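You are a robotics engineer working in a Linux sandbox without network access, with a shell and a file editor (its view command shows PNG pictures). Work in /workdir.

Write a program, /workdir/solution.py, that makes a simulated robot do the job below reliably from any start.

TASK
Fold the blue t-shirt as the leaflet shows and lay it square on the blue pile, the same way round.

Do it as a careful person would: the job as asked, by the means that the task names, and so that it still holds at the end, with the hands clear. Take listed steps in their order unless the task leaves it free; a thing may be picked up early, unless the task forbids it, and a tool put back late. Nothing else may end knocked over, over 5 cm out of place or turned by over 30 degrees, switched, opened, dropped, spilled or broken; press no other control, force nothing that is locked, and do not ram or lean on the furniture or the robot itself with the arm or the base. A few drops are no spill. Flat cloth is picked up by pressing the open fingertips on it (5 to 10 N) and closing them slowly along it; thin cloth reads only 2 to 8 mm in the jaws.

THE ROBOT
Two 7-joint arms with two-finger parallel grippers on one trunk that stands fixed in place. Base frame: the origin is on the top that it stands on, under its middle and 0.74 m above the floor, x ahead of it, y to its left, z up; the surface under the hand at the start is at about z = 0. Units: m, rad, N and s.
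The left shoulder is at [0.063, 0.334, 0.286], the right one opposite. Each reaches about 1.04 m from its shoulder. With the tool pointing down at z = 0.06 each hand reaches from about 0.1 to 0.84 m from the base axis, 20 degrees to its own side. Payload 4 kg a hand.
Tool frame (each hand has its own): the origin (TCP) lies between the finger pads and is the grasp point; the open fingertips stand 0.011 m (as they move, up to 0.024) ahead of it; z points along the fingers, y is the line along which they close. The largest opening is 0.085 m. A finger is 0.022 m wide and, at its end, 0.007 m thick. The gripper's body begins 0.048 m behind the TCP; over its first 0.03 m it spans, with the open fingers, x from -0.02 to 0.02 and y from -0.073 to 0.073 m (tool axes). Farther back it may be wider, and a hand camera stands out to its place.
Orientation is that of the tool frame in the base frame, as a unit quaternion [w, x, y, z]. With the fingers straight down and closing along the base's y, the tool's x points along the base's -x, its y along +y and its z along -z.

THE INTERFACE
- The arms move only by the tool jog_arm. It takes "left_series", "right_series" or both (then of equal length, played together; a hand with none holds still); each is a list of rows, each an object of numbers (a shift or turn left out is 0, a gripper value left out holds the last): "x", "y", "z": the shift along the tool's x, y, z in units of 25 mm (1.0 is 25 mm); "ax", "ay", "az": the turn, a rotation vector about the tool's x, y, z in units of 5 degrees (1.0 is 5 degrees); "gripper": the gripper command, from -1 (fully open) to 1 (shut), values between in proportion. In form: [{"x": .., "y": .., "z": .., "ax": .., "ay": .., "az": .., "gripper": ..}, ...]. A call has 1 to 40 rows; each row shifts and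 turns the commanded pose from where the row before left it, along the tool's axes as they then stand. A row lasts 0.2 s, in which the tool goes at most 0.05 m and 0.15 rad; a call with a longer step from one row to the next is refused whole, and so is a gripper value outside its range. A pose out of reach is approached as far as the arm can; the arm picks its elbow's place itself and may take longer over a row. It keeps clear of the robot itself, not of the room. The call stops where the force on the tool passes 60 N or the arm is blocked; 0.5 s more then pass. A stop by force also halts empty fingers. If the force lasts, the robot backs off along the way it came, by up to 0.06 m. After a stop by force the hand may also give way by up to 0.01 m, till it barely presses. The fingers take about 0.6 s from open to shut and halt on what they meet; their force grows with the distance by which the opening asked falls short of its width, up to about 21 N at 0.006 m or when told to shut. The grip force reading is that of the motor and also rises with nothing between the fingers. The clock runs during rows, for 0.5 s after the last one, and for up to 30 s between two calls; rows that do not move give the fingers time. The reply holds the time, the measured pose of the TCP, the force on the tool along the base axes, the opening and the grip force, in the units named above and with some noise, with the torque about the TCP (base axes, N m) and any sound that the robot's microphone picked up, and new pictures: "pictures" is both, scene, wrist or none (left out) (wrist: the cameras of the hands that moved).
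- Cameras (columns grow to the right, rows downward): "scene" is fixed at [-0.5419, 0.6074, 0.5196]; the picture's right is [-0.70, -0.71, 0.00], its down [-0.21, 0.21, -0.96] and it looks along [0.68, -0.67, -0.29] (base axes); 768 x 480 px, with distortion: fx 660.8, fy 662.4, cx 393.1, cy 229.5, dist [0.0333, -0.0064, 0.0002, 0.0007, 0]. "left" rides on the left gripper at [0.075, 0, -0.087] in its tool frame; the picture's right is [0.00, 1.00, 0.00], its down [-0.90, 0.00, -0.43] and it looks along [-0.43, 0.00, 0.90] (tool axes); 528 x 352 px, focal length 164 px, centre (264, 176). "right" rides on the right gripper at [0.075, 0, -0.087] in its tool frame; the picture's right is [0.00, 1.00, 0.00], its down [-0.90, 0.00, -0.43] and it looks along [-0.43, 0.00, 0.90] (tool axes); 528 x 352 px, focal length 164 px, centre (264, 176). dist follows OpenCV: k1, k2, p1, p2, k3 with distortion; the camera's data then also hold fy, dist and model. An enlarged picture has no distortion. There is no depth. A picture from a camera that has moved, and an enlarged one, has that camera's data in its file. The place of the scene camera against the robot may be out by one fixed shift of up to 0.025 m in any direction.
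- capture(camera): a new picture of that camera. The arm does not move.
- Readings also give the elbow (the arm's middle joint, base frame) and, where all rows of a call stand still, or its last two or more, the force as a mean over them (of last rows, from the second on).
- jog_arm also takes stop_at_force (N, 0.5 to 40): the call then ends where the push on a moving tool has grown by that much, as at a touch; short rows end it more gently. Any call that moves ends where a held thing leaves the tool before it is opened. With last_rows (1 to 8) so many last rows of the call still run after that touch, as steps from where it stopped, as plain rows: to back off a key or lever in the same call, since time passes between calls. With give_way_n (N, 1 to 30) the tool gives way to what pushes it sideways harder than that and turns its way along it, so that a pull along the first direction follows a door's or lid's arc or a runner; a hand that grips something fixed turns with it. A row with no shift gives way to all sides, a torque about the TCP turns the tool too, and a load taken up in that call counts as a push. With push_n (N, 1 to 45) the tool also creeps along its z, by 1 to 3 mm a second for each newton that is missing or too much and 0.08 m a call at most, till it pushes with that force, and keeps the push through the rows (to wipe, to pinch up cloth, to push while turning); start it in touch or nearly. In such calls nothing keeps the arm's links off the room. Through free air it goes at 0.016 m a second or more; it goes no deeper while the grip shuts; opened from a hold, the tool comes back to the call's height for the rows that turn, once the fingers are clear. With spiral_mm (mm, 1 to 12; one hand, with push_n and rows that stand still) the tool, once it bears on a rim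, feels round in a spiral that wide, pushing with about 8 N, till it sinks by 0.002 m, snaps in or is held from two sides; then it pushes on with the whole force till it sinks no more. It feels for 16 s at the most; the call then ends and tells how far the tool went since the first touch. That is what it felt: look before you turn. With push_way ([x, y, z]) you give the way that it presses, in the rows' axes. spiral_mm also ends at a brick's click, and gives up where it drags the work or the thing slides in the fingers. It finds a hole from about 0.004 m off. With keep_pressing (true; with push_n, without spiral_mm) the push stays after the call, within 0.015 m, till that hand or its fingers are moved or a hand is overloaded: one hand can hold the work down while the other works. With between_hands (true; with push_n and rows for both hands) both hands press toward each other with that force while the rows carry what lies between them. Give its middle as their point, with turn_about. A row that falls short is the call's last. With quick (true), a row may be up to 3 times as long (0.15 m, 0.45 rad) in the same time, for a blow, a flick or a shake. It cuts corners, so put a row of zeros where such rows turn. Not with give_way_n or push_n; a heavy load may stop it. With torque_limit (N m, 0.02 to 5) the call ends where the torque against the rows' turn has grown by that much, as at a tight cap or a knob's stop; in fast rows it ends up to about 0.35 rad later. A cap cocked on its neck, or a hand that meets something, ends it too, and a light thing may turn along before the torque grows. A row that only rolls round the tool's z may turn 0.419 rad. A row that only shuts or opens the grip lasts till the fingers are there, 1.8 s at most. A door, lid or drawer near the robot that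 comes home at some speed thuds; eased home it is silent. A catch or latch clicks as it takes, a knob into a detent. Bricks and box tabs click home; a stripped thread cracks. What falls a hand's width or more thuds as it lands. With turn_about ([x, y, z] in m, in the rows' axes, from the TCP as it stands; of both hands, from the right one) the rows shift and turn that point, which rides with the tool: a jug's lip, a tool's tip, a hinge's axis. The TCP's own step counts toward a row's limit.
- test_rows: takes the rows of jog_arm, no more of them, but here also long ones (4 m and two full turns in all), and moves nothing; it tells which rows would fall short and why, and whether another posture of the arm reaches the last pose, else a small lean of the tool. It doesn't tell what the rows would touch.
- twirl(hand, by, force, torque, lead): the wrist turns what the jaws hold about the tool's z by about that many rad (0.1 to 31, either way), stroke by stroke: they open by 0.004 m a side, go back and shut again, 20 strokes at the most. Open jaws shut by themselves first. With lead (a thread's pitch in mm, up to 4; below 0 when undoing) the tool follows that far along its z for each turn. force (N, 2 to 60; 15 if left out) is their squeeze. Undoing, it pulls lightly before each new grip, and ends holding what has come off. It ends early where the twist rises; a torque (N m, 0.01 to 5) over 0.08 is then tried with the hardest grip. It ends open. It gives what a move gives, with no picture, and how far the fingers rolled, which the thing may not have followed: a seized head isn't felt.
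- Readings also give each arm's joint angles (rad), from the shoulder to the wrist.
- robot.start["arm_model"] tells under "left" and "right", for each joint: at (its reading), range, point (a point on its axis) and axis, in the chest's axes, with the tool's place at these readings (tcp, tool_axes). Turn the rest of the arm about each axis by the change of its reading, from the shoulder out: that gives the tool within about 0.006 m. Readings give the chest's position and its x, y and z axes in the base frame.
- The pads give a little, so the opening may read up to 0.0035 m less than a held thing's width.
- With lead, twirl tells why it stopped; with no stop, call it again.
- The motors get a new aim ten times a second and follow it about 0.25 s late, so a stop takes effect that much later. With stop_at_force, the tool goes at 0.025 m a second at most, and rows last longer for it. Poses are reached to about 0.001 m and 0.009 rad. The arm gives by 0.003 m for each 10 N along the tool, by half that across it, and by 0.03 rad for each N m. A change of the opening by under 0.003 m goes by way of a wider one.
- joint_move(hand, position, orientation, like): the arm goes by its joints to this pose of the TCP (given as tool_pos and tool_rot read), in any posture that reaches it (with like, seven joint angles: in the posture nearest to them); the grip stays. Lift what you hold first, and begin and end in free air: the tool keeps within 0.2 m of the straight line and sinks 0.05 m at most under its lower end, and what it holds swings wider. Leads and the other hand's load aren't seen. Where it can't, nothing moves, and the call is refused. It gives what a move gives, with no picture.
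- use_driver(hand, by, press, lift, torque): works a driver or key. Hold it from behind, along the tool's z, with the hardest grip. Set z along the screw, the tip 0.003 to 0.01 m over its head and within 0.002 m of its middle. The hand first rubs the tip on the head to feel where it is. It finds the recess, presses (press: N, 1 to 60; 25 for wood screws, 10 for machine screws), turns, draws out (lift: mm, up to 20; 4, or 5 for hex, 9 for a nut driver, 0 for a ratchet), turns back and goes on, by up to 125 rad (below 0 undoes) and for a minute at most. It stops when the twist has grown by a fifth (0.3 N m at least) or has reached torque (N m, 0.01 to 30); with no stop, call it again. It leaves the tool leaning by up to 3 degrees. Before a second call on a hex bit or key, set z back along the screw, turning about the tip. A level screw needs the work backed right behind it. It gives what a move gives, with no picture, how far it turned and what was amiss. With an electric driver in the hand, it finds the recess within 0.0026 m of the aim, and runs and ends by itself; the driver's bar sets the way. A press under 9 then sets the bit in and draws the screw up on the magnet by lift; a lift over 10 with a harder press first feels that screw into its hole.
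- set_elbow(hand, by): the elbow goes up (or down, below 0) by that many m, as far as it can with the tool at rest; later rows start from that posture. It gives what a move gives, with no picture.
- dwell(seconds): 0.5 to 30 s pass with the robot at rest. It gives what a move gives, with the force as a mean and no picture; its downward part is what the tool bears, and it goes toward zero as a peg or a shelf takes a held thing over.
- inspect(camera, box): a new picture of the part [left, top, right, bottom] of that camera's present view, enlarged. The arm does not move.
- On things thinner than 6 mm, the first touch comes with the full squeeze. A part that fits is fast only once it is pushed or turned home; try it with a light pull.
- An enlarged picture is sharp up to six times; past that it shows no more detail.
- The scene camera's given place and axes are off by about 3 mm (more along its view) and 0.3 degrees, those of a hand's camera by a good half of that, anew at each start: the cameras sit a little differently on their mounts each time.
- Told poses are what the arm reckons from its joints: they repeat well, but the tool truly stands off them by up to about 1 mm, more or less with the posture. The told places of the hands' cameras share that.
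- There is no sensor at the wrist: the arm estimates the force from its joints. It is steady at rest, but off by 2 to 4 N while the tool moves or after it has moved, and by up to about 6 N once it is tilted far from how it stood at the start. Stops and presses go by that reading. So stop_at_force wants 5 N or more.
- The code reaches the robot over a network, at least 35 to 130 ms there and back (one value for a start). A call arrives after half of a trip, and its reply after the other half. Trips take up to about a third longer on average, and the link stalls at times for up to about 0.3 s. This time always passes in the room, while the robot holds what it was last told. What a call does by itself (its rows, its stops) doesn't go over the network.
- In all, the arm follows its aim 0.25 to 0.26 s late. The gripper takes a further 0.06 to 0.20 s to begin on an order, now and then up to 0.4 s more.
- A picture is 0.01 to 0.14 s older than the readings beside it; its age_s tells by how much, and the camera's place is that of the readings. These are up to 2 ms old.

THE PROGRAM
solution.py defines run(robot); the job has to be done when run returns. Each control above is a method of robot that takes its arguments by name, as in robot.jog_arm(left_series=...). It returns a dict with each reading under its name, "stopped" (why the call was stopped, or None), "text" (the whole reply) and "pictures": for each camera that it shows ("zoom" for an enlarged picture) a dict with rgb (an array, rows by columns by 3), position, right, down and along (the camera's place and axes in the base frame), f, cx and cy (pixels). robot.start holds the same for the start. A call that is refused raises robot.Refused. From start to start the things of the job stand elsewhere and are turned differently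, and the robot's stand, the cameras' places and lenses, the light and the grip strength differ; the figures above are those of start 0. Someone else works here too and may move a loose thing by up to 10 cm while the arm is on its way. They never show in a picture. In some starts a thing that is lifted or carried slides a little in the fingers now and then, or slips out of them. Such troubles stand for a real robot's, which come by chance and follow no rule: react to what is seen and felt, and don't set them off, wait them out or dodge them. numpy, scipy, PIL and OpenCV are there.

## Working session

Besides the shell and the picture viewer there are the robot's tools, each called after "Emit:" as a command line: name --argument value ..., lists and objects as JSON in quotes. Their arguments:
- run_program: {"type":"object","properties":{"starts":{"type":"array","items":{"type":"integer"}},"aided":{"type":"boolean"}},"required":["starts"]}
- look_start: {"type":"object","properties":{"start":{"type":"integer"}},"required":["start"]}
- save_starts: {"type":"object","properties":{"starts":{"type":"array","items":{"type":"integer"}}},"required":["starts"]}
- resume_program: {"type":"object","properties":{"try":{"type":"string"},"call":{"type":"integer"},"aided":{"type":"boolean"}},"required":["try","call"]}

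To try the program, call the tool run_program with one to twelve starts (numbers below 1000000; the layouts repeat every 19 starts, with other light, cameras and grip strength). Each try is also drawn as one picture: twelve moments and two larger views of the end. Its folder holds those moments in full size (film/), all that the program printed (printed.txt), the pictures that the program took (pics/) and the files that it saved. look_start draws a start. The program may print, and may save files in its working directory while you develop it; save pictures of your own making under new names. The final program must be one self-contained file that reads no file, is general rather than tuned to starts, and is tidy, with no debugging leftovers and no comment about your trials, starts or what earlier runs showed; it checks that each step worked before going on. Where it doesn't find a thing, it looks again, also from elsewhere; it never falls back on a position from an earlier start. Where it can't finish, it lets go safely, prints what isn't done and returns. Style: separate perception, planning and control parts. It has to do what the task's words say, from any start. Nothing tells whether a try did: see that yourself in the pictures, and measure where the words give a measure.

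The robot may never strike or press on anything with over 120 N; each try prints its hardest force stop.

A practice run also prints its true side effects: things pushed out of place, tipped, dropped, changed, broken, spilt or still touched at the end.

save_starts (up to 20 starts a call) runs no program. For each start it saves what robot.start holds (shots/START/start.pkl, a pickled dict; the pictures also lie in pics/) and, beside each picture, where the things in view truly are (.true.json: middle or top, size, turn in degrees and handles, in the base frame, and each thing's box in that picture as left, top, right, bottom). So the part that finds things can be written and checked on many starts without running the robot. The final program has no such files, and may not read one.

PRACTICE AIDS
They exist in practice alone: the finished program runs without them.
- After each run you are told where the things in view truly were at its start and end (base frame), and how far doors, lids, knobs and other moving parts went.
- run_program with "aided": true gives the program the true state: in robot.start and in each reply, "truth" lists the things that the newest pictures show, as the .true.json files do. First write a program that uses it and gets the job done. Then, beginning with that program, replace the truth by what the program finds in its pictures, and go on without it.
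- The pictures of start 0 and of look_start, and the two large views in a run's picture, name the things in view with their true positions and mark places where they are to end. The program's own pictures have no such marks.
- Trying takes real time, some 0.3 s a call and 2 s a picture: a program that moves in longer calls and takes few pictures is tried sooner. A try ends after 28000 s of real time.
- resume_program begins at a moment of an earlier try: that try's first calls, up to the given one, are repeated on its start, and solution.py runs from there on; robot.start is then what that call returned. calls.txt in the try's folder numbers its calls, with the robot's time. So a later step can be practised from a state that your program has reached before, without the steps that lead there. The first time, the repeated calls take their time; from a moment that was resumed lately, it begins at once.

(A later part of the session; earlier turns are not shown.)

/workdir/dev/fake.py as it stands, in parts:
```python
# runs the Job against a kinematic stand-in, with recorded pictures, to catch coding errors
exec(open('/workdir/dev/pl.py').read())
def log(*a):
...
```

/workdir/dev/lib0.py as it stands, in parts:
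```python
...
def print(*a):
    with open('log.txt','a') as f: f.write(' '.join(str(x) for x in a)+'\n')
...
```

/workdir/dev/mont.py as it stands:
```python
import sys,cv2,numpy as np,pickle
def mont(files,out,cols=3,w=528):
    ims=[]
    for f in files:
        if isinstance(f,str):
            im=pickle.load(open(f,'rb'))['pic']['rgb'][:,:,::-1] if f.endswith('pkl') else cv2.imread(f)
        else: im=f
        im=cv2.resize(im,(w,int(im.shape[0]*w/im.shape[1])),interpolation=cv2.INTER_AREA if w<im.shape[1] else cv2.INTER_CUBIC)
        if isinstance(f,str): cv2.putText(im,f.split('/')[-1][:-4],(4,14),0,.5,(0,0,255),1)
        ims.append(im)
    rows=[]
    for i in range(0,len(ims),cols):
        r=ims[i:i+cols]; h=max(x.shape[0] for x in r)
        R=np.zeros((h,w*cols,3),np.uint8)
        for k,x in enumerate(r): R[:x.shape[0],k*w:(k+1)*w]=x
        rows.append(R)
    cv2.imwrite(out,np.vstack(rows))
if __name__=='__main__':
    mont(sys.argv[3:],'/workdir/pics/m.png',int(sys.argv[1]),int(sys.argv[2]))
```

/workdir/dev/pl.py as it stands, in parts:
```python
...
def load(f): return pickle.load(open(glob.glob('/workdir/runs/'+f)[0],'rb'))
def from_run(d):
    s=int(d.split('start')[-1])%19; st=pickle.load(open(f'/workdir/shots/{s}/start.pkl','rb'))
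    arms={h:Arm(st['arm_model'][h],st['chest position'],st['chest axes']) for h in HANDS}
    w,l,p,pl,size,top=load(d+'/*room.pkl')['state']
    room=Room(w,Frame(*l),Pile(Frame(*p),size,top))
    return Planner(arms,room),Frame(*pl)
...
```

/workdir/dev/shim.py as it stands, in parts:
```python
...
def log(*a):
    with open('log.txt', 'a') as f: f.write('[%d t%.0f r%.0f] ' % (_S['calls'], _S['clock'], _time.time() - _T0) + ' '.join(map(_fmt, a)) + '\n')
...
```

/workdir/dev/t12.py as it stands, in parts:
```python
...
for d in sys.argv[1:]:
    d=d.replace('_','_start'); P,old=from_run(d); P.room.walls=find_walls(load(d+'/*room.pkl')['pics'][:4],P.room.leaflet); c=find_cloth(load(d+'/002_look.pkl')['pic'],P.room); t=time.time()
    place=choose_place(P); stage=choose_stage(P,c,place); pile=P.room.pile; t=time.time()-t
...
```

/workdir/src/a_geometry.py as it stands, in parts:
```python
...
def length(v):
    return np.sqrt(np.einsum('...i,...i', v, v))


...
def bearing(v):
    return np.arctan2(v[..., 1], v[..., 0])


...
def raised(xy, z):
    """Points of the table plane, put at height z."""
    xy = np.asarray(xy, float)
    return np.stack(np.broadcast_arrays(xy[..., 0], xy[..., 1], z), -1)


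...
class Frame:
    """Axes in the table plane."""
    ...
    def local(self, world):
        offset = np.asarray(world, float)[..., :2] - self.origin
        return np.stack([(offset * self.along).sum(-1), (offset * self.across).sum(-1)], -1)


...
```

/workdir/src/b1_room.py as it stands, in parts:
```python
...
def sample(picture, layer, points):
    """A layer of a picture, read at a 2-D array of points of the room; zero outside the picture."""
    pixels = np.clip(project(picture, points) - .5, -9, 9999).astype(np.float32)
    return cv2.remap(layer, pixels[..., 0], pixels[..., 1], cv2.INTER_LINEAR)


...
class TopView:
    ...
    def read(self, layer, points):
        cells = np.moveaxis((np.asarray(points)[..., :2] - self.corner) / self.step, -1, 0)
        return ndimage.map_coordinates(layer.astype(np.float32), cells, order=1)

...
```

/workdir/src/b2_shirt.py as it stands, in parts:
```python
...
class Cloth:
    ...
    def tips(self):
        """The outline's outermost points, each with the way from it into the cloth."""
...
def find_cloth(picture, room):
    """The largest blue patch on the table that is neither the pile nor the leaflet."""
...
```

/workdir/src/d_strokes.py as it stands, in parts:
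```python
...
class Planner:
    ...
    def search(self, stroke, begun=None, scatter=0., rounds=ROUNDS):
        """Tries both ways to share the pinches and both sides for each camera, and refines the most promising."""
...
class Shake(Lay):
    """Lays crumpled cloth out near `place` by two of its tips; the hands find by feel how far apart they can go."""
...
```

Emit:
run_program --starts '[95,98,102,105,239,96,99,100,104,108,109,113]' --aided true

```text
start 95: the program ran to its end; ended at 450 s after 176 calls; force stops 0; side effects: shirt is still touched; picture: runs/036_start95/film.png
truly, at the start (base frame, m): blue t-shirt middle [0.209, -0.053, 0.026], its own corners (two of the hem, then the upper outer ends) [[0.226, -0.061, 0.001], [0.197, -0.001, 0.001], [0.179, 0.037, 0.005], [0.268, -0.132, 0.001]], the middle of its top edge [0.219, 0.062, 0.001], 24% lying open; leaflet middle [0.479, -0.477, 0.133], turned -89.0 degrees; folded blue t-shirt middle [0.136, -0.566, 0.052], turned -64.0 degrees; folded blue t-shirt middle [0.146, -0.568, 0.031], turned -63.0 degrees; folded blue t-shirt middle [0.138, -0.566, 0.01], turned -66.0 degrees
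truly, at the end (base frame, m): blue t-shirt middle [0.128, -0.574, 0.076], its own corners (two of the hem, then the upper outer ends) [[0.154, -0.459, 0.07], [0.236, -0.593, 0.067], [0.206, -0.599, 0.069], [0.124, -0.526, 0.079]], the middle of its top edge [0.211, -0.536, 0.067], 26% lying open; folded blue t-shirt middle [0.135, -0.568, 0.052], turned -64.0 degrees; folded blue t-shirt middle [0.145, -0.569, 0.031], turned -63.0 degrees; folded blue t-shirt middle [0.138, -0.566, 0.01], turned -66.0 degrees; leaflet middle [0.479, -0.477, 0.133], turned -89.0 degrees
The shirt lies folded on the pile.

start 98: the program ran to its end; ended at 459 s after 176 calls; force stops 0; side effects: shirt is still touched; picture: runs/036_start98/film.png
truly, at the start (base frame, m): blue t-shirt middle [0.137, -0.124, 0.026], its own corners (two of the hem, then the upper outer ends) [[0.153, -0.133, 0.001], [0.128, -0.071, 0.001], [0.111, -0.033, 0.005], [0.192, -0.206, 0.001]], the middle of its top edge [0.153, -0.01, 0.001], 24% lying open; leaflet middle [0.447, -0.425, 0.133], turned -97.0 degrees
truly, at the end (base frame, m): blue t-shirt middle [0.071, -0.568, 0.074], its own corners (two of the hem, then the upper outer ends) [[0.169, -0.504, 0.065], [0.152, -0.67, 0.061], [0.096, -0.619, 0.074], [0.109, -0.551, 0.067]], the middle of its top edge [0.167, -0.576, 0.073], 27% lying open; folded blue t-shirt middle [0.065, -0.576, 0.031], turned -101.0 degrees; folded blue t-shirt middle [0.051, -0.564, 0.052], turned -102.0 degrees; folded blue t-shirt middle [0.061, -0.567, 0.01], turned -103.0 degrees; leaflet middle [0.447, -0.425, 0.133], turned -97.0 degrees
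The shirt lies folded on the pile.

start 102: the program ran to its end; ended at 536 s after 210 calls; force stops 0; side effects: shirt is still touched; picture: runs/036_start102/film.png
truly, at the start (base frame, m): blue t-shirt middle [0.242, -0.038, 0.026], its own corners (two of the hem, then the upper outer ends) [[0.26, -0.043, 0.001], [0.22, 0.011, 0.001], [0.195, 0.044, 0.005], [0.315, -0.105, 0.001]], the middle of its top edge [0.23, 0.076, 0.001], 24% lying open; leaflet middle [0.466, -0.44, 0.133], turned -97.0 degrees; folded blue t-shirt middle [0.132, -0.539, 0.052], turned -75.0 degrees; folded blue t-shirt middle [0.143, -0.536, 0.031], turned -74.0 degrees
truly, at the end (base frame, m): blue t-shirt middle [0.334, 0.053, 0.008], its own corners (two of the hem, then the upper outer ends) [[0.42, 0.258, 0.027], [0.477, 0.21, 0.032], [0.334, -0.072, 0.011], [0.287, -0.016, 0.017]], the middle of its top edge [0.237, -0.119, 0.002], 54% lying open

start 105: the program ran to its end; ended at 583 s after 226 calls; force stops 0; side effects: shirt is still touched; picture: runs/036_start105/film.png
truly, at the start (base frame, m): blue t-shirt middle [0.145, -0.066, 0.026], its own corners (two of the hem, then the upper outer ends) [[0.164, -0.065, 0.001], [0.11, -0.026, 0.001], [0.075, -0.002, 0.005], [0.235, -0.106, 0.001]], the middle of its top edge [0.098, 0.039, 0.001], 24% lying open; leaflet middle [0.422, -0.421, 0.133], turned -74.0 degrees; folded blue t-shirt middle [0.079, -0.586, 0.052], turned -108.0 degrees
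truly, at the end (base frame, m): blue t-shirt middle [0.324, 0.343, 0.01], its own corners (two of the hem, then the upper outer ends) [[0.125, 0.365, 0.018], [0.249, 0.176, 0.003], [0.497, 0.26, 0.016], [0.244, 0.31, 0.021]], the middle of its top edge [0.462, 0.415, 0.029], 57% lying open
truly, parts that move: order box lid flap turns from 90 (shut) to 0 (open) degrees: 0 at the start, 0 to 0 on the way, 0 at the end; order box left lid wing turns from 90 (shut) to 0 (open) degrees: 0 at the start, 0 to 0 on the way, 0 at the end; order box lid turns from 90 (shut) to 0 (open) degrees: 0 at the start, 0 to 0 on the way, 0 at the end

start 239: the program ran to its end; ended at 556 s after 214 calls; force stops 0; side effects: shirt is still touched; picture: runs/036_start239/film.png
truly, at the start (base frame, m): blue t-shirt middle [0.193, -0.165, 0.026], its own corners (two of the hem, then the upper outer ends) [[0.21, -0.174, 0.001], [0.183, -0.112, 0.001], [0.165, -0.074, 0.005], [0.25, -0.245, 0.001]], the middle of its top edge [0.206, -0.051, 0.001], 24% lying open; leaflet middle [0.387, -0.605, 0.133], turned -89.0 degrees; folded blue t-shirt middle [0.086, -0.551, 0.052], turned -109.0 degrees; folded blue t-shirt middle [0.094, -0.558, 0.031], turned -108.0 degrees
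truly, at the end (base frame, m): blue t-shirt middle [0.087, -0.542, 0.075], its own corners (two of the hem, then the upper outer ends) [[0.195, -0.48, 0.06], [0.141, -0.622, 0.088], [0.121, -0.604, 0.07], [0.135, -0.517, 0.067]], the middle of its top edge [0.177, -0.572, 0.069], 25% lying open; folded blue t-shirt middle [0.084, -0.551, 0.052], turned -109.0 degrees; folded blue t-shirt middle [0.092, -0.558, 0.031], turned -108.0 degrees; folded blue t-shirt middle [0.088, -0.549, 0.01], turned -111.0 degrees; leaflet middle [0.387, -0.605, 0.133], turned -89.0 degrees
truly, parts that move: order box lid flap turns from 90 (shut) to 0 (open) degrees: 0 at the start, 0 to 0 on the way, 0 at the end; order box left lid wing turns from 90 (shut) to 0 (open) degrees: 0 at the start, 0 to 0 on the way, 0 at the end; order box lid turns from 90 (shut) to 0 (open) degrees: 0 at the start, 0 to 0 on the way, 0 at the end
The shirt lies folded on the pile.

start 96: the program ran to its end; ended at 647 s after 201 calls; force stops 0; side effects: none; picture: runs/036_start96/film.png
truly, at the start (base frame, m): blue t-shirt middle [0.19, -0.152, 0.026], its own corners (two of the hem, then the upper outer ends) [[0.204, -0.139, 0.001], [0.137, -0.144, 0.001], [0.095, -0.148, 0.005], [0.285, -0.125, 0.001]], the middle of its top edge [0.087, -0.102, 0.001], 24% lying open; folded blue t-shirt middle [0.406, -0.399, 0.052], turned -58.0 degrees; folded blue t-shirt middle [0.42, -0.4, 0.031], turned -57.0 degrees; folded blue t-shirt middle [0.41, -0.397, 0.01], turned -60.0 degrees; leaflet middle [0.637, -0.228, 0.133], turned -44.0 degrees
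truly, at the end (base frame, m): blue t-shirt middle [0.267, -0.067, 0.015], its own corners (two of the hem, then the upper outer ends) [[0.109, -0.102, 0.046], [0.047, -0.139, 0.008], [0.293, -0.079, 0.001], [0.383, -0.045, 0.03]], the middle of its top edge [0.423, -0.027, 0.014], 32% lying open; folded blue t-shirt middle [0.406, -0.399, 0.052], turned -58.0 degrees; folded blue t-shirt middle [0.42, -0.4, 0.031], turned -57.0 degrees

start 99: the program ran to its end; ended at 614 s after 222 calls; force stops 0; side effects: shirt is still touched; picture: runs/036_start99/film.png
truly, at the start (base frame, m): blue t-shirt middle [0.221, -0.147, 0.026], its own corners (two of the hem, then the upper outer ends) [[0.24, -0.146, 0.001], [0.187, -0.105, 0.001], [0.153, -0.08, 0.005], [0.309, -0.19, 0.001]], the middle of its top edge [0.177, -0.04, 0.001], 24% lying open; folded blue t-shirt middle [0.432, -0.504, 0.052], turned -54.0 degrees; folded blue t-shirt middle [0.445, -0.503, 0.031], turned -52.0 degrees; folded blue t-shirt middle [0.438, -0.504, 0.01], turned -55.0 degrees; leaflet middle [0.623, -0.301, 0.133], turned -46.0 degrees
truly, at the end (base frame, m): blue t-shirt middle [0.432, -0.513, 0.074], its own corners (two of the hem, then the upper outer ends) [[0.428, -0.371, 0.057], [0.54, -0.511, 0.065], [0.5, -0.546, 0.072], [0.443, -0.453, 0.072]], the middle of its top edge [0.513, -0.461, 0.068], 29% lying open; folded blue t-shirt middle [0.431, -0.505, 0.052], turned -54.0 degrees; folded blue t-shirt middle [0.444, -0.505, 0.031], turned -53.0 degrees; folded blue t-shirt middle [0.437, -0.505, 0.01], turned -55.0 degrees; leaflet middle [0.63, -0.302, 0.133], turned -47.0 degrees
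The shirt lies folded on the pile.

start 100: the program ran to its end; ended at 552 s after 204 calls; force stops 0; side effects: shirt is still touched; picture: runs/036_start100/film.png
truly, at the start (base frame, m): blue t-shirt middle [0.215, -0.159, 0.026], its own corners (two of the hem, then the upper outer ends) [[0.23, -0.148, 0.001], [0.164, -0.141, 0.001], [0.122, -0.138, 0.005], [0.313, -0.149, 0.001]], the middle of its top edge [0.122, -0.091, 0.001], 24% lying open; folded blue t-shirt middle [0.399, -0.437, 0.052], turned -44.0 degrees; folded blue t-shirt middle [0.408, -0.428, 0.031], turned -43.0 degrees; folded blue t-shirt middle [0.4, -0.432, 0.01], turned -45.0 degrees; leaflet middle [0.679, -0.307, 0.133], turned -35.0 degrees
truly, at the end (base frame, m): blue t-shirt middle [0.273, -0.025, 0.005], its own corners (two of the hem, then the upper outer ends) [[0.075, 0.119, 0.016], [0.37, 0.201, 0.02], [0.517, -0.078, 0.015], [0.112, -0.144, 0.001]], the middle of its top edge [0.31, -0.219, 0.002], 87% lying open

start 104: the program ran to its end; ended at 618 s after 181 calls; force stops 0; side effects: shirt is still touched; picture: runs/036_start104/film.png
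truly, at the start (base frame, m): blue t-shirt middle [0.121, -0.162, 0.026], its own corners (two of the hem, then the upper outer ends) [[0.137, -0.152, 0.001], [0.071, -0.144, 0.001], [0.029, -0.139, 0.005], [0.22, -0.154, 0.001]], the middle of its top edge [0.029, -0.092, 0.001], 24% lying open; folded blue t-shirt middle [0.455, -0.523, 0.052], turned -60.0 degrees; folded blue t-shirt middle [0.467, -0.524, 0.031], turned -58.0 degrees; folded blue t-shirt middle [0.458, -0.521, 0.01], turned -61.0 degrees; leaflet middle [0.597, -0.17, 0.133], turned -36.0 degrees
truly, at the end (base frame, m): blue t-shirt middle [0.205, -0.258, 0.017], its own corners (two of the hem, then the upper outer ends) [[-0.007, -0.166, 0.013], [0.184, -0.103, 0.003], [0.287, -0.281, 0.025], [0.295, -0.16, 0.008]], the middle of its top edge [0.322, -0.418, 0.017], 42% lying open; folded blue t-shirt middle [0.458, -0.521, 0.01], turned -61.0 degrees; folded blue t-shirt middle [0.455, -0.523, 0.052], turned -60.0 degrees; folded blue t-shirt middle [0.467, -0.524, 0.031], turned -58.0 degrees; leaflet middle [0.597, -0.17, 0.133], turned -36.0 degrees

start 108: the program ran to its end; ended at 509 s after 183 calls; force stops 0; side effects: shirt is still touched; picture: runs/036_start108/film.png
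truly, at the start (base frame, m): blue t-shirt middle [0.18, -0.106, 0.026], its own corners (two of the hem, then the upper outer ends) [[0.196, -0.097, 0.001], [0.13, -0.087, 0.001], [0.088, -0.081, 0.005], [0.278, -0.101, 0.001]], the middle of its top edge [0.09, -0.034, 0.001], 24% lying open; folded blue t-shirt middle [0.452, -0.47, 0.052], turned -33.0 degrees; folded blue t-shirt middle [0.457, -0.458, 0.031], turned -32.0 degrees; folded blue t-shirt middle [0.449, -0.46, 0.01], turned -35.0 degrees; leaflet middle [0.677, -0.238, 0.133], turned -49.0 degrees
truly, at the end (base frame, m): blue t-shirt middle [0.162, -0.282, 0.017], its own corners (two of the hem, then the upper outer ends) [[0.366, -0.357, 0.002], [0.294, -0.361, 0.002], [0.107, -0.243, 0.001], [0.153, -0.146, 0.001]], the middle of its top edge [0.012, -0.213, 0.038], 33% lying open; folded blue t-shirt middle [0.452, -0.47, 0.052], turned -33.0 degrees; folded blue t-shirt middle [0.457, -0.458, 0.031], turned -32.0 degrees

start 109: the program ran to its end; ended at 629 s after 226 calls; force stops 0; side effects: shirt is still touched; picture: runs/036_start109/film.png
truly, at the start (base frame, m): blue t-shirt middle [0.206, -0.12, 0.026], its own corners (two of the hem, then the upper outer ends) [[0.223, -0.112, 0.001], [0.158, -0.097, 0.001], [0.117, -0.088, 0.005], [0.305, -0.124, 0.001]], the middle of its top edge [0.123, -0.041, 0.001], 24% lying open; folded blue t-shirt middle [0.439, -0.519, 0.052], turned -30.0 degrees; folded blue t-shirt middle [0.445, -0.509, 0.031], turned -28.0 degrees; folded blue t-shirt middle [0.436, -0.51, 0.01], turned -31.0 degrees; leaflet middle [0.613, -0.256, 0.133], turned -44.0 degrees
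truly, at the end (base frame, m): blue t-shirt middle [0.224, -0.157, 0.013], its own corners (two of the hem, then the upper outer ends) [[0.142, -0.218, 0.044], [0.228, -0.274, 0.029], [0.172, -0.165, 0.01], [0.177, -0.137, 0.02]], the middle of its top edge [0.182, -0.259, 0.002], 27% lying open; folded blue t-shirt middle [0.436, -0.51, 0.01], turned -31.0 degrees; folded blue t-shirt middle [0.445, -0.509, 0.031], turned -28.0 degrees; folded blue t-shirt middle [0.439, -0.519, 0.052], turned -30.0 degrees; leaflet middle [0.613, -0.256, 0.133], turned -44.0 degrees

start 113: the program ran to its end; ended at 545 s after 213 calls; force stops 0; side effects: shirt is still touched; picture: runs/036_start113/film.png
truly, at the start (base frame, m): blue t-shirt middle [0.223, -0.147, 0.026], its own corners (two of the hem, then the upper outer ends) [[0.242, -0.143, 0.001], [0.182, -0.113, 0.001], [0.144, -0.095, 0.005], [0.319, -0.173, 0.001]], the middle of its top edge [0.161, -0.051, 0.001], 24% lying open; folded blue t-shirt middle [0.464, -0.579, 0.052], turned -46.0 degrees; folded blue t-shirt middle [0.473, -0.572, 0.031], turned -45.0 degrees; folded blue t-shirt middle [0.466, -0.575, 0.01], turned -47.0 degrees; leaflet middle [0.682, -0.337, 0.133], turned -39.0 degrees
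truly, at the end (base frame, m): blue t-shirt middle [0.465, -0.589, 0.075], its own corners (two of the hem, then the upper outer ends) [[0.47, -0.489, 0.068], [0.594, -0.583, 0.071], [0.565, -0.599, 0.074], [0.438, -0.545, 0.069]], the middle of its top edge [0.529, -0.517, 0.078], 27% lying open; folded blue t-shirt middle [0.462, -0.582, 0.052], turned -46.0 degrees; folded blue t-shirt middle [0.473, -0.574, 0.031], turned -45.0 degrees; folded blue t-shirt middle [0.466, -0.576, 0.01], turned -48.0 degrees; leaflet middle [0.682, -0.337, 0.133], turned -39.0 degrees
The shirt lies folded on the pile.
```

```bash
cd /workdir; python dev/sum.py 036 | cut -c1-700; cat dev/tm.py; python dev/tm.py 036 | head -5
```

```text
100: #2 a035 Sh(29,.08) g34 #6 huR12.3 He(22,.23) g12 <MISS@48 a pinch has not caught the cloth> #9 He(16,.40) g22 REP <TROU@78 an arm cannot follow its way> #13 a036 Sh(15,.04) g02 <MISS@96 a pinch has not caught the cloth> #16 Sh(17,.15) g43 #20 a046 Sh(56,.48) g32 #24 hC13.7 He(7,.02) <@176 slip> g22 #28 huR6.0 He(81,.62) g33 <CRAS@204 dev cap> END r5344
102: #2 a035 Sh(4,.05) g24 #6 huR9.1 He(10,.04) g12 #10 hR4.9 So(1,.02) g33 #14 hC7.1 He(4,.01) g24 #18 hC3.3 So(1,.02) g32 #22 hC4.9 He(8,.04) g22 #26 hC0.6 F(0,.01) g23 #30 SI[52,94] F(1,.03) g22 #34 SI[208,-99] ST440[189,188,186,178,181] F(13,.08) g33 <CRAS@210 dev cap> END r5426
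104: #2 a034 Sh(43,.22) g34 #6 huR9.5 He(62,.39) g13 <MISS@50 a pinch has not caught the cloth> #9 He(62,.35) g24 #13 a081 Sh(43,.25) g22 REP <TROU@103 an arm cannot follow its way> #17 a041 Sh(128,.41) g50 <MISS@122 a pinch has not caught the cloth> #20 Sh(100,.36) g44 REP <TROU@154 an arm cannot follow its way> #24 a044 Sh(87,.17) g35 <CRAS@181 dev cap> END r5392
105: #2 a035 Sh(5,.02) g32 #6 huR16.7 He(30,.04) g23 #10 a102 Sh(41,.21) g44 #14 hS5.1 He(67,.54) g32 #18 a126 So(9,.08) g32 #22 hR5.5 He(47,.38) g22 <@167 slip> <TROU@171 the cloth has slipped from the fingers> #26 a041 Sh(7,.05) g24 #30 a087 Sh(5,.03) g33 <CRAS@226 dev cap> END r5321
108: #2 a034 Sh(39,.28) g31 <MISS@22 a pinch has not caught the cloth> #5 Sh(31,.13) g24 #9 huR12.8 He(37,.38) g02 <MISS@71 a pinch has not caught the cloth> #12 He(33,.32) g23 REP REP REP <TROU@100 an arm cannot follow its way> #16 a031 Sh(42,.33) g32 #20 a092 Sh(36,.14) g23 REP <TROU@154 an arm cannot follow its way> #24 a042 Sh(67,.28) g36 <CRAS@183 dev cap> END r5353
109: #2 a033 Sh(46,.22) g35 #6 huR7.7 He(58,.50) g12 #10 hR17.3 So(39,.28) <@70 row 2: the arm would meet the robot's body; short by 0.018 m> <MISS@70 a hand cannot get down to the cloth> #11 So(36,.28) g32 #15 hC7.4 He(49,.12) g22 #19 hR2.0 So(11,.08) g22 #23 hR0.8 He(43,.06) g22 #27 hL0.5 F(2,.05) g23 #31 SI[124,93] F(9,.22) g22 #35 SI[121,-96] ST428[185,188,184,180,179] F(21,.12) g33 <CRAS@226 dev cap> END r5349
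113: #2 a035 Sh(17,.12) g34 #6 huR10.5 He(34,.22) g22 #10 hR13.3 So(4,.03) g23 #14 hC7.8 He(6,.04) g22 #18 hH0.3 F(10,.13) g32 #22 SI[8,93] F(15,.11) g22 REP #26 SI[237,-102] ST436[183,190,190,183,181] F(8,.03) g32 #30 PA[227,201]u85 Tu(12,.06) g66 #34 ON[0,-12]6b[[20,12],[4,24]] DONE #35 ON[0,-12]6b[[20,12],[4,24]] Sh(31,.04) g42 <CRAS@213 dev cap> END r5325
239: #2 a036 Sh(5,.01) g36 REF #6 hC8.2 He(4,.01) g33 #10 hS0.3 F(16,.17) g22 #14 SI[30,95] F(3,.03) g32 #18 SI[87,-95] ST441[187,184,184,179,179] F(16,.07) g33 #22 PA[228,204]u87 Tu(63,.30) g68 #26 ON[20,0]7b[[29,14],[-4,6]] Dr(1,.08) g2 #29 ON[17,0]4b[[27,13],[-4,1]] Dr(1,.08) REF g2 REF #32 ON[7,0]0b[[23,14],[-2,1]] DONE #33 ON[7,0]0b[[23,14],[-2,1]] Sh(17,.02) g70 <MISS@197 a pinch has not caught the cloth> #36 ON[6,0]-1b[[12,14],[-2,2]] Sh(40,.12) g73 <CRAS@211 dev cap> END r5422
95: <@1 row 3: joint 4, 6 at its end (1 is at the shoulder); short b> #2 a034 Sh(4,.02) g34 #6 hL4.5 He(22,.51) g28 #10 hL0.5 F(7,.13) g24 #14 SI[6,91] F(8,.14) g22 #18 SI[148,-96] ST433[182,183,176,171,173] F(8,.03) g33 #22 PA[226,196]u93 Tu(19,.07) g56 #26 ON[6,0]2b[[18,13],[4,13]] DONE #27 ON[6,0]2b[[18,14],[4,13]] Sh(14,.09) g20 <MISS@162 a pinch has not caught the cloth> #30 ON[0,4]4b[[8,15],[10,11]] Sh(82,.65) REF <CRAS@175 the call off; the robot may have moved> END r4758
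96: #2 a034 Sh(25,.05) g43 #6 hR10.8 He(83,.14) g13 <@53 row 8: the arm would meet the other arm; short by 0.024 m an> <@54 slip> <TROU@59 the cloth has slipped from the fingers> #10 a034 Sh(46,.18) <MISS@75 the shirt has moved> #12 Sh(60,.48) <@93 row 2: the arm would meet the robot's body; short by 0.015 m> <MISS@93 a hand cannot get down to the cloth> #15 Sh(84,.59) <MISS@109 the shirt has moved> #17 Sh(113,.61) <MISS@126 the shirt has moved> <TROU@126 the shirt has moved> #19 a038 Sh(90,.21) g25 #23 a100 Sh(34,.15) g23 REP <TROU@192 an arm cannot follow its way> #27 a046 Sh(40,.40) <CRAS@201 dev cap> END r5308
98: #2 a035 Sh(6,.03) g33 #6 hC3.8 He(26,.60) g34 #10 hR1.0 F(4,.12) g22 #14 SI[99,93] F(12,.19) g24 #18 SI[29,-87] ST437[174,171,168,164,163] F(12,.03) g23 #22 PA[220,192]u86 Tu(64,.14) g86 #26 ON[45,-2]3b[[27,14],[6,16]] Dr(1,.08) g3 #29 ON[12,-4]2b[[15,14],[6,18]] DONE #30 ON[12,-4]2b[[15,14],[6,18]] Sh(17,.03) REF <CRAS@175 the call off; the robot may have moved> END r4786
99: #2 a035 Sh(24,.25) g34 #6 huR9.6 He(51,.30) g02 <MISS@47 a pinch has not caught the cloth> #9 He(66,.68) g22 #13 hR9.7 So(11,.09) g33 #17 hL0.4 He(32,.03) g23 #21 hC0.4 F(2,.02) g24 #25 SI[92,93] F(4,.04) g22 #29 SI[3,-99] ST433[193,193,186,179,178] F(18,.13) g23 #33 PA[226,205]u84 Tu(7,.03) g87 #37 ON[1,-10]1b[[15,16],[2,25]] DONE #38 ON[1,-10]0b[[15,15],[2,25]] Sh(29,.23) g23 <CRAS@222 dev cap> END r5395
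import re,sys,glob,collections
tot=collections.defaultdict(lambda:[0,0,0])
for f in glob.glob('/workdir/runs/%s_*/log.txt'%sys.argv[1]):
    pt=pr=0
    for l in open(f):
        m=re.match(r'\[(\d+) t(\d+) r(\d+)\]\s+(\S+)\s*(\S*)\s*(\S*)',l)
        if not m: continue
        t,r=int(m[2]),int(m[3]); k=m[5] if m[4]=='.' else (m[4]+' '+m[6] if m[4]=='KEEP' else m[4])
        tot[k][0]+=1; tot[k][1]+=t-pt; tot[k][2]+=r-pr; pt,pr=t,r
for k,v in sorted(tot.items(),key=lambda kv:-kv[1][2])[:12]: print(k,v)
jog [982, 2271, 47832]
joi [659, 4408, 7273]
plan [1179, 0, 5576]
REFUSED [5, 0, 1023]
KEEP held [78, 0, 553]
```

```bash
cd /workdir && grep -h -B2 -A1 "REFUSED" runs/036_start9[58]/log.txt | cut -c1-420; grep -h REFUSED runs/036_start239/log.txt | cut -c1-200; for s in 100 104 108 96; do echo $s; grep -h -B4 -A1 "REPOSTURE" runs/036_start$s/log.txt | grep -v "KEEP\|^--" | grep "dev\|plan\|joi" | cut -d']' -f2- | cut -c1-24 | tr '\n' ';'; done
```

```text
[174 t438 r4223] KEEP 32 hover open 0.29 top 0.1
[175 t440 r4254]   . jog l [0.182, -0.456, 0.089] F[0, -3, 0] g48.0 r [0.24, -0.566, 0.089] F[0, 2, 4] g48.4
[175 t440 r4758] REFUSED jog_arm the controller broke the call off; the robot may have moved
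--
[174 t450 r4241] KEEP 32 hover open 0.29 top 0.095
[175 t451 r4275]   . jog l [0.171, -0.511, 0.093] F[3, 1, 2] g42.0 r [0.155, -0.641, 0.09] F[0, -1, 5] g42.3
[175 t451 r4786] REFUSED jog_arm the controller broke the call off; the robot may have moved
[31 t130 r1237] REFUSED joint_move it found no way there; nothing moved
[168 t449 r4156] REFUSED joint_move it found no way there; nothing moved
[180 t480 r4624] REFUSED joint_move it found no way there; nothing moved
100
 plan HemLay 15.4 0.40; dev 0.114 0.234;   . joi l [0.446, -0.29;104
 plan Shake 65.9 0.37; dev 0.241 0.494;   . joi l [0.086, 0.256; plan Shake 85.2 0.38; dev 0.109 1.29;   . joi l [0.124, 0.241;108
 plan HemLay 34.4 0.46; dev 0.56 0.083;   . joi l [0.38, -0.407; dev 0.562 0.006;   . joi l [0.381, -0.40; dev 0.562 0.007;   . joi l [0.38, -0.407; plan Shake 39.7 0.14; dev 0.319 0.304;   . joi l [0.256, 0.223;96
 plan Shake 49.9 0.52; dev 0.348 0.84;   . joi l [0.574, -0.10;
```

```bash
cd /workdir; python dev/v.py -c shirt -r .3 -n 6 -p 310 -t 1 runs/036_start{95,98,239,102,113,109}/0{06,10}_look.pkl runs/036_start99/0{06,13}_look.pkl runs/036_start104/0{06,13}_look.pkl runs/036_start105/0{06,10}_look.pkl; python - <<'E'
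import re,glob
D=[]
for f in glob.glob('/workdir/runs/036_*/log.txt'):
    pt=pr=0; L=open(f).read().splitlines()
    for i,l in enumerate(L[:-1]):
        m=re.match(r'\[(\d+) t(\d+) r(\d+)\]\s+(\S+)\s*(\S*)',l)
        if not m: continue
        t,r=int(m[2]),int(m[3])
        if m[5]=='jog': D.append((L[i+1].split()[3] if 'GRIP' in L[i+1] or 'pull' in L[i+1] else 'dev' if 'dev' in L[i-1] else 'other',r-pr,t-pt))
        pt,pr=t,r
import numpy as np
for k in set(d[0] for d in D):
    a=np.array([d[1:] for d in D if d[0]==k]); print(k,len(a),a.sum(0),np.percentile(a[:,0],[50,90,100]))
E
```

```text
pull 156 [2663  141] [16.  25.5 37. ]
dev 279 [21510   949] [ 64.  154.2 218. ]
GRIP 94 [16465   546] [143.  338.8 425. ]
other 453 [7194  635] [ 11.  34. 147.]
```

View /workdir/pics/m.png

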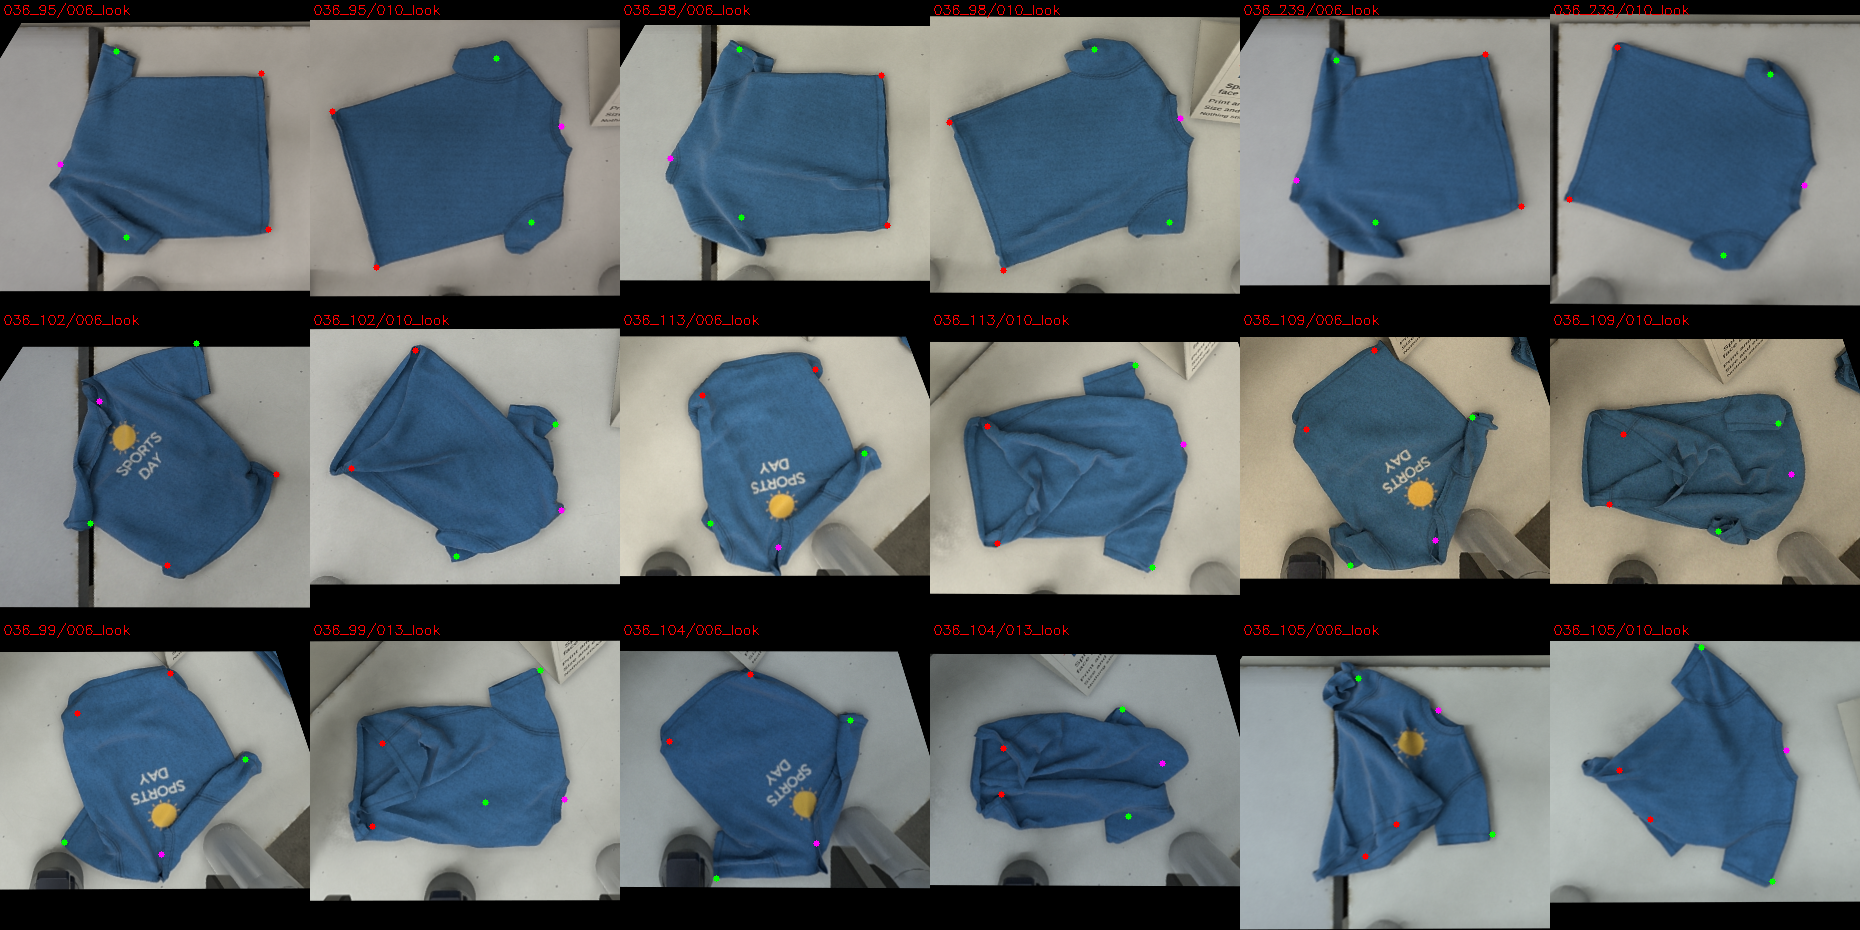

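```bash
cd /workdir && cat > /tmp/a.py <<'E'
exec(open('/workdir/dev/pl.py').read())
import re
ims=[];out=[]
for f in sorted(glob.glob('/workdir/runs/03[026]_*/log.txt')):
    d=f.split('/')[-2]; P,place=from_run(d); T=open(f).read()
    try: hv=[load(d+'/00%d_hover.pkl'%k) for k in(3,4)]
    except Exception: continue
    pl=re.search(r'PLAN Shake.*?\] \[(.*?)\]',T); way=float(pl[1].split(',')[3]); sh=re.findall(r'SHIRT (.*)',T)
    pic=load(d+'/002_look.pkl')['pic']; c=find_cloth(pic,P.room); a,b=hv[0]['point'],hv[1]['point']
    side=Frame(a,bearing(b-a)).local(c.middle)[1]
    if len(sh)>1: out.append('%s:%d,%+d%s%s'%(d[9:],length(b-a)*1000,side*way*1000,'U' if ' up' in sh[1] else 'D',eval(sh[1][sh[1].rindex('['):])[-1]))
    if d in('036_start95','036_start113','036_start105','036_start96'):
        g=np.linspace(.17,-.17,420); Pp=np.stack(np.meshgrid(c.middle[0]+g,c.middle[1]+g,indexing='ij'),-1); im=np.ascontiguousarray(sample(pic,pic['rgb'],raised(Pp,.004)))
        px=lambda p:tuple(int(v) for v in ((c.middle+.17-p)/.34*420)[::-1])
        for t,i in c.tips(): cv2.line(im,px(t),px(t+.028*i),(255,255,0),1)
        for p in(a,b): cv2.circle(im,px(p),4,(255,0,0),-1)
        ims.append(im); print(c.sun_showing)
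print(' '.join(out)); cv2.imwrite('/workdir/pics/m.png',np.hstack(ims)[...,::-1])
E
python /tmp/a.py
```

```text
0.0
0.0
0.0
0.0
57:213,+32U4.4 58:209,+30U5.4 59:208,-36D1.5 60:214,+35U4.3 61:211,+32U6.7 63:210,+29U6.3 64:211,+31U4.8 65:211,+31U5.3 67:188,-31D1.7 68:220,+31U5.0 69:208,+31U4.9 71:208,+29U5.5 72:209,-29D3.2 73:209,+30U9.4 74:208,+29U10.6 75:210,+31U8.5 76:211,+34U8.6 79:211,-35D1.3 81:210,+29U8.6 84:209,+30U10.7 85:207,+29D31.4 86:188,+31D8.3 89:208,+30U8.8 90:207,+30U7.8 100:211,+31U12.3 102:210,+31U9.1 104:206,+29U9.5 105:189,+31U16.7 108:210,+29U12.8 109:207,+30U7.7 113:211,+31U10.5 239:216,-34D1.6 95:209,-30D3.3 96:209,-30D10.8 98:212,-35D3.2 99:211,+32U9.6
```

View /workdir/pics/m.png

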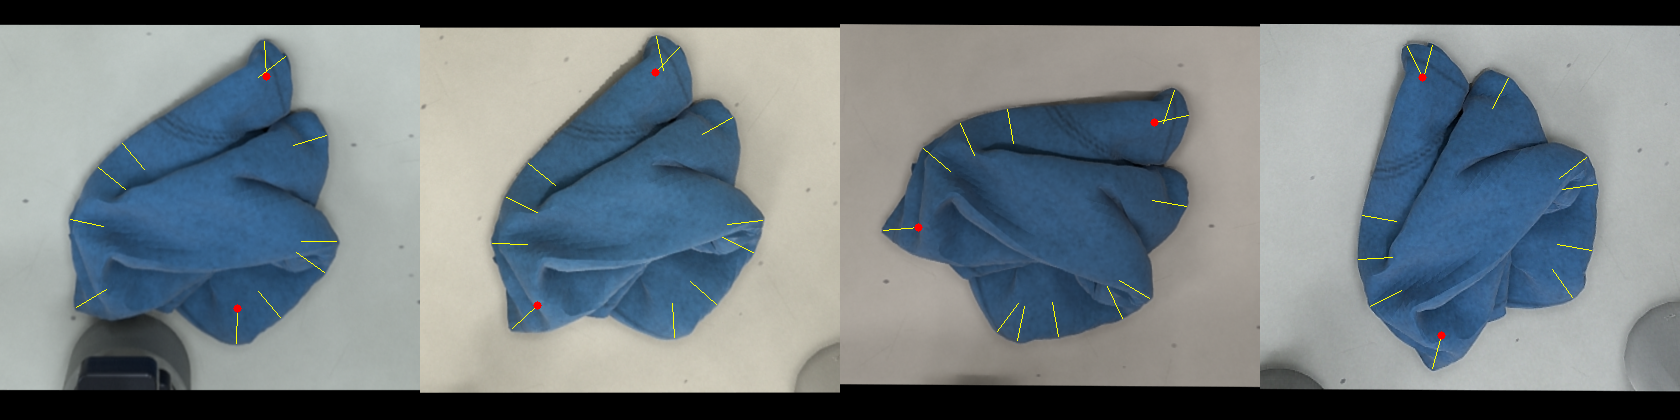

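```bash
cd /workdir; python - <<'E'
import re,glob
D=[]
for f in glob.glob('/workdir/runs/036_*/log.txt'):
    pt=pr=0; L=open(f).read().splitlines()
    for i,l in enumerate(L[:-1]):
        m=re.match(r'\[(\d+) t(\d+) r(\d+)\]\s+(\S+)\s*(\S*)',l)
        if not m: continue
        t,r=int(m[2]),int(m[3])
        if m[4]=='PLAN': k=m[5][:2]
        if m[5]=='jog' and 'GRIP' in L[i+1]: D.append((t-pt,k,r-pr,[int(x) for x in re.findall(r'F\[.*?, .*?, (-?\d+)\]',L[i-1])]))
        pt,pr=t,r
import collections,numpy as np
for t in sorted(set(d[0] for d in D)):
    a=[d for d in D if d[0]==t]; print(t,len(a),dict(collections.Counter(d[1] for d in a)),int(np.mean([d[2] for d in a])),np.mean([max(d[3] or [0]) for d in a]).round(1))
E
grep -h "hover agree" runs/036_start96/log.txt | cut -d']' -f2 | cut -c13- | tr '\n' ';'; grep -h -A9 "PLAN HemLay" runs/036_start96/log.txt | head -1; grep -h "^\[5[2-4] " runs/036_start96/log.txt | cut -c1-170; python dev/v.py -c shirt -r .26 -n 4 -p 330 -t 1 runs/036_start96/0{06,10,17,23}_look.pkl
```

```text
3 21 {'He': 5, 'Sh': 7, 'Fo': 7, 'Tu': 1, 'Dr': 1} 92 3.2
4 32 {'Sh': 11, 'He': 15, 'Fo': 5, 'Tu': 1} 108 3.6
8 17 {'Tu': 1, 'Sh': 6, 'He': 4, 'Fo': 5, 'Dr': 1} 239 3.9
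9 21 {'Sh': 13, 'Tu': 2, 'Dr': 1, 'Fo': 4, 'He': 1} 287 5.5
10 3 {'Sh': 3} 317 3.7
 1.0 0.919 -0.003; 0.948 0.968 -0.002; 0.98 0.959 -0.006; 0.828 0.928 0.013; 1.0 0.011 -0.03; 0.992 0.976 -0.005; 1.0 0.631 -0.012; 1.0 0.0 -0.03; 1.0 0.0 -0.03; 0.959 0.973 -0.002; 0.999 0.96 -0.005; 0.943 0.995 0.003; 0.967 0.97 -0.004;[40 t152 r1373] PLAN HemLay cost 83.5 strain 0.14 [0.0, 1.0, 0.0] [0.001, -0.007, -0.707, 1.0, 0.159, -0.015, 0.098, 0.167, -0.013] [[25, 37, 16], [14, 39, 17]]
[52 t194 r1595]   . jog l [-0.002, 0.19, 0.041] F[2, 3, 1] g1.2 r [0.236, 0.303, 0.042] F[-1, -1, -1] g2.8
[52 t194 r1595] GRIP [0.001, 0.003]
[52 t194 r1595] dev 0.058 0.081
[53 t196 r1681]   . jog l [0.004, 0.187, 0.316] F[1, 2, 1] g1.2 r [0.229, 0.31, 0.292] F[-1, -1, -1] g2.8
[53 t196 r1681]    | right hand out of reach, approached as far as the arm can: row 8 (row 8: the arm would meet the other arm; short by 0.024 m and 0.035 rad)
[53 t196 r1681] dev 0.127 0.118
[54 t200 r1795]   . jog l [0.204, -0.14, 0.459] F[0, 0, 1] g0.0 r [0.457, -0.113, 0.457] F[0, -2, 0] g2.8
[54 t200 r1795]    | stopped in row 17 (left hand): the held thing left the tool; the commanded pose is now the measured one
```

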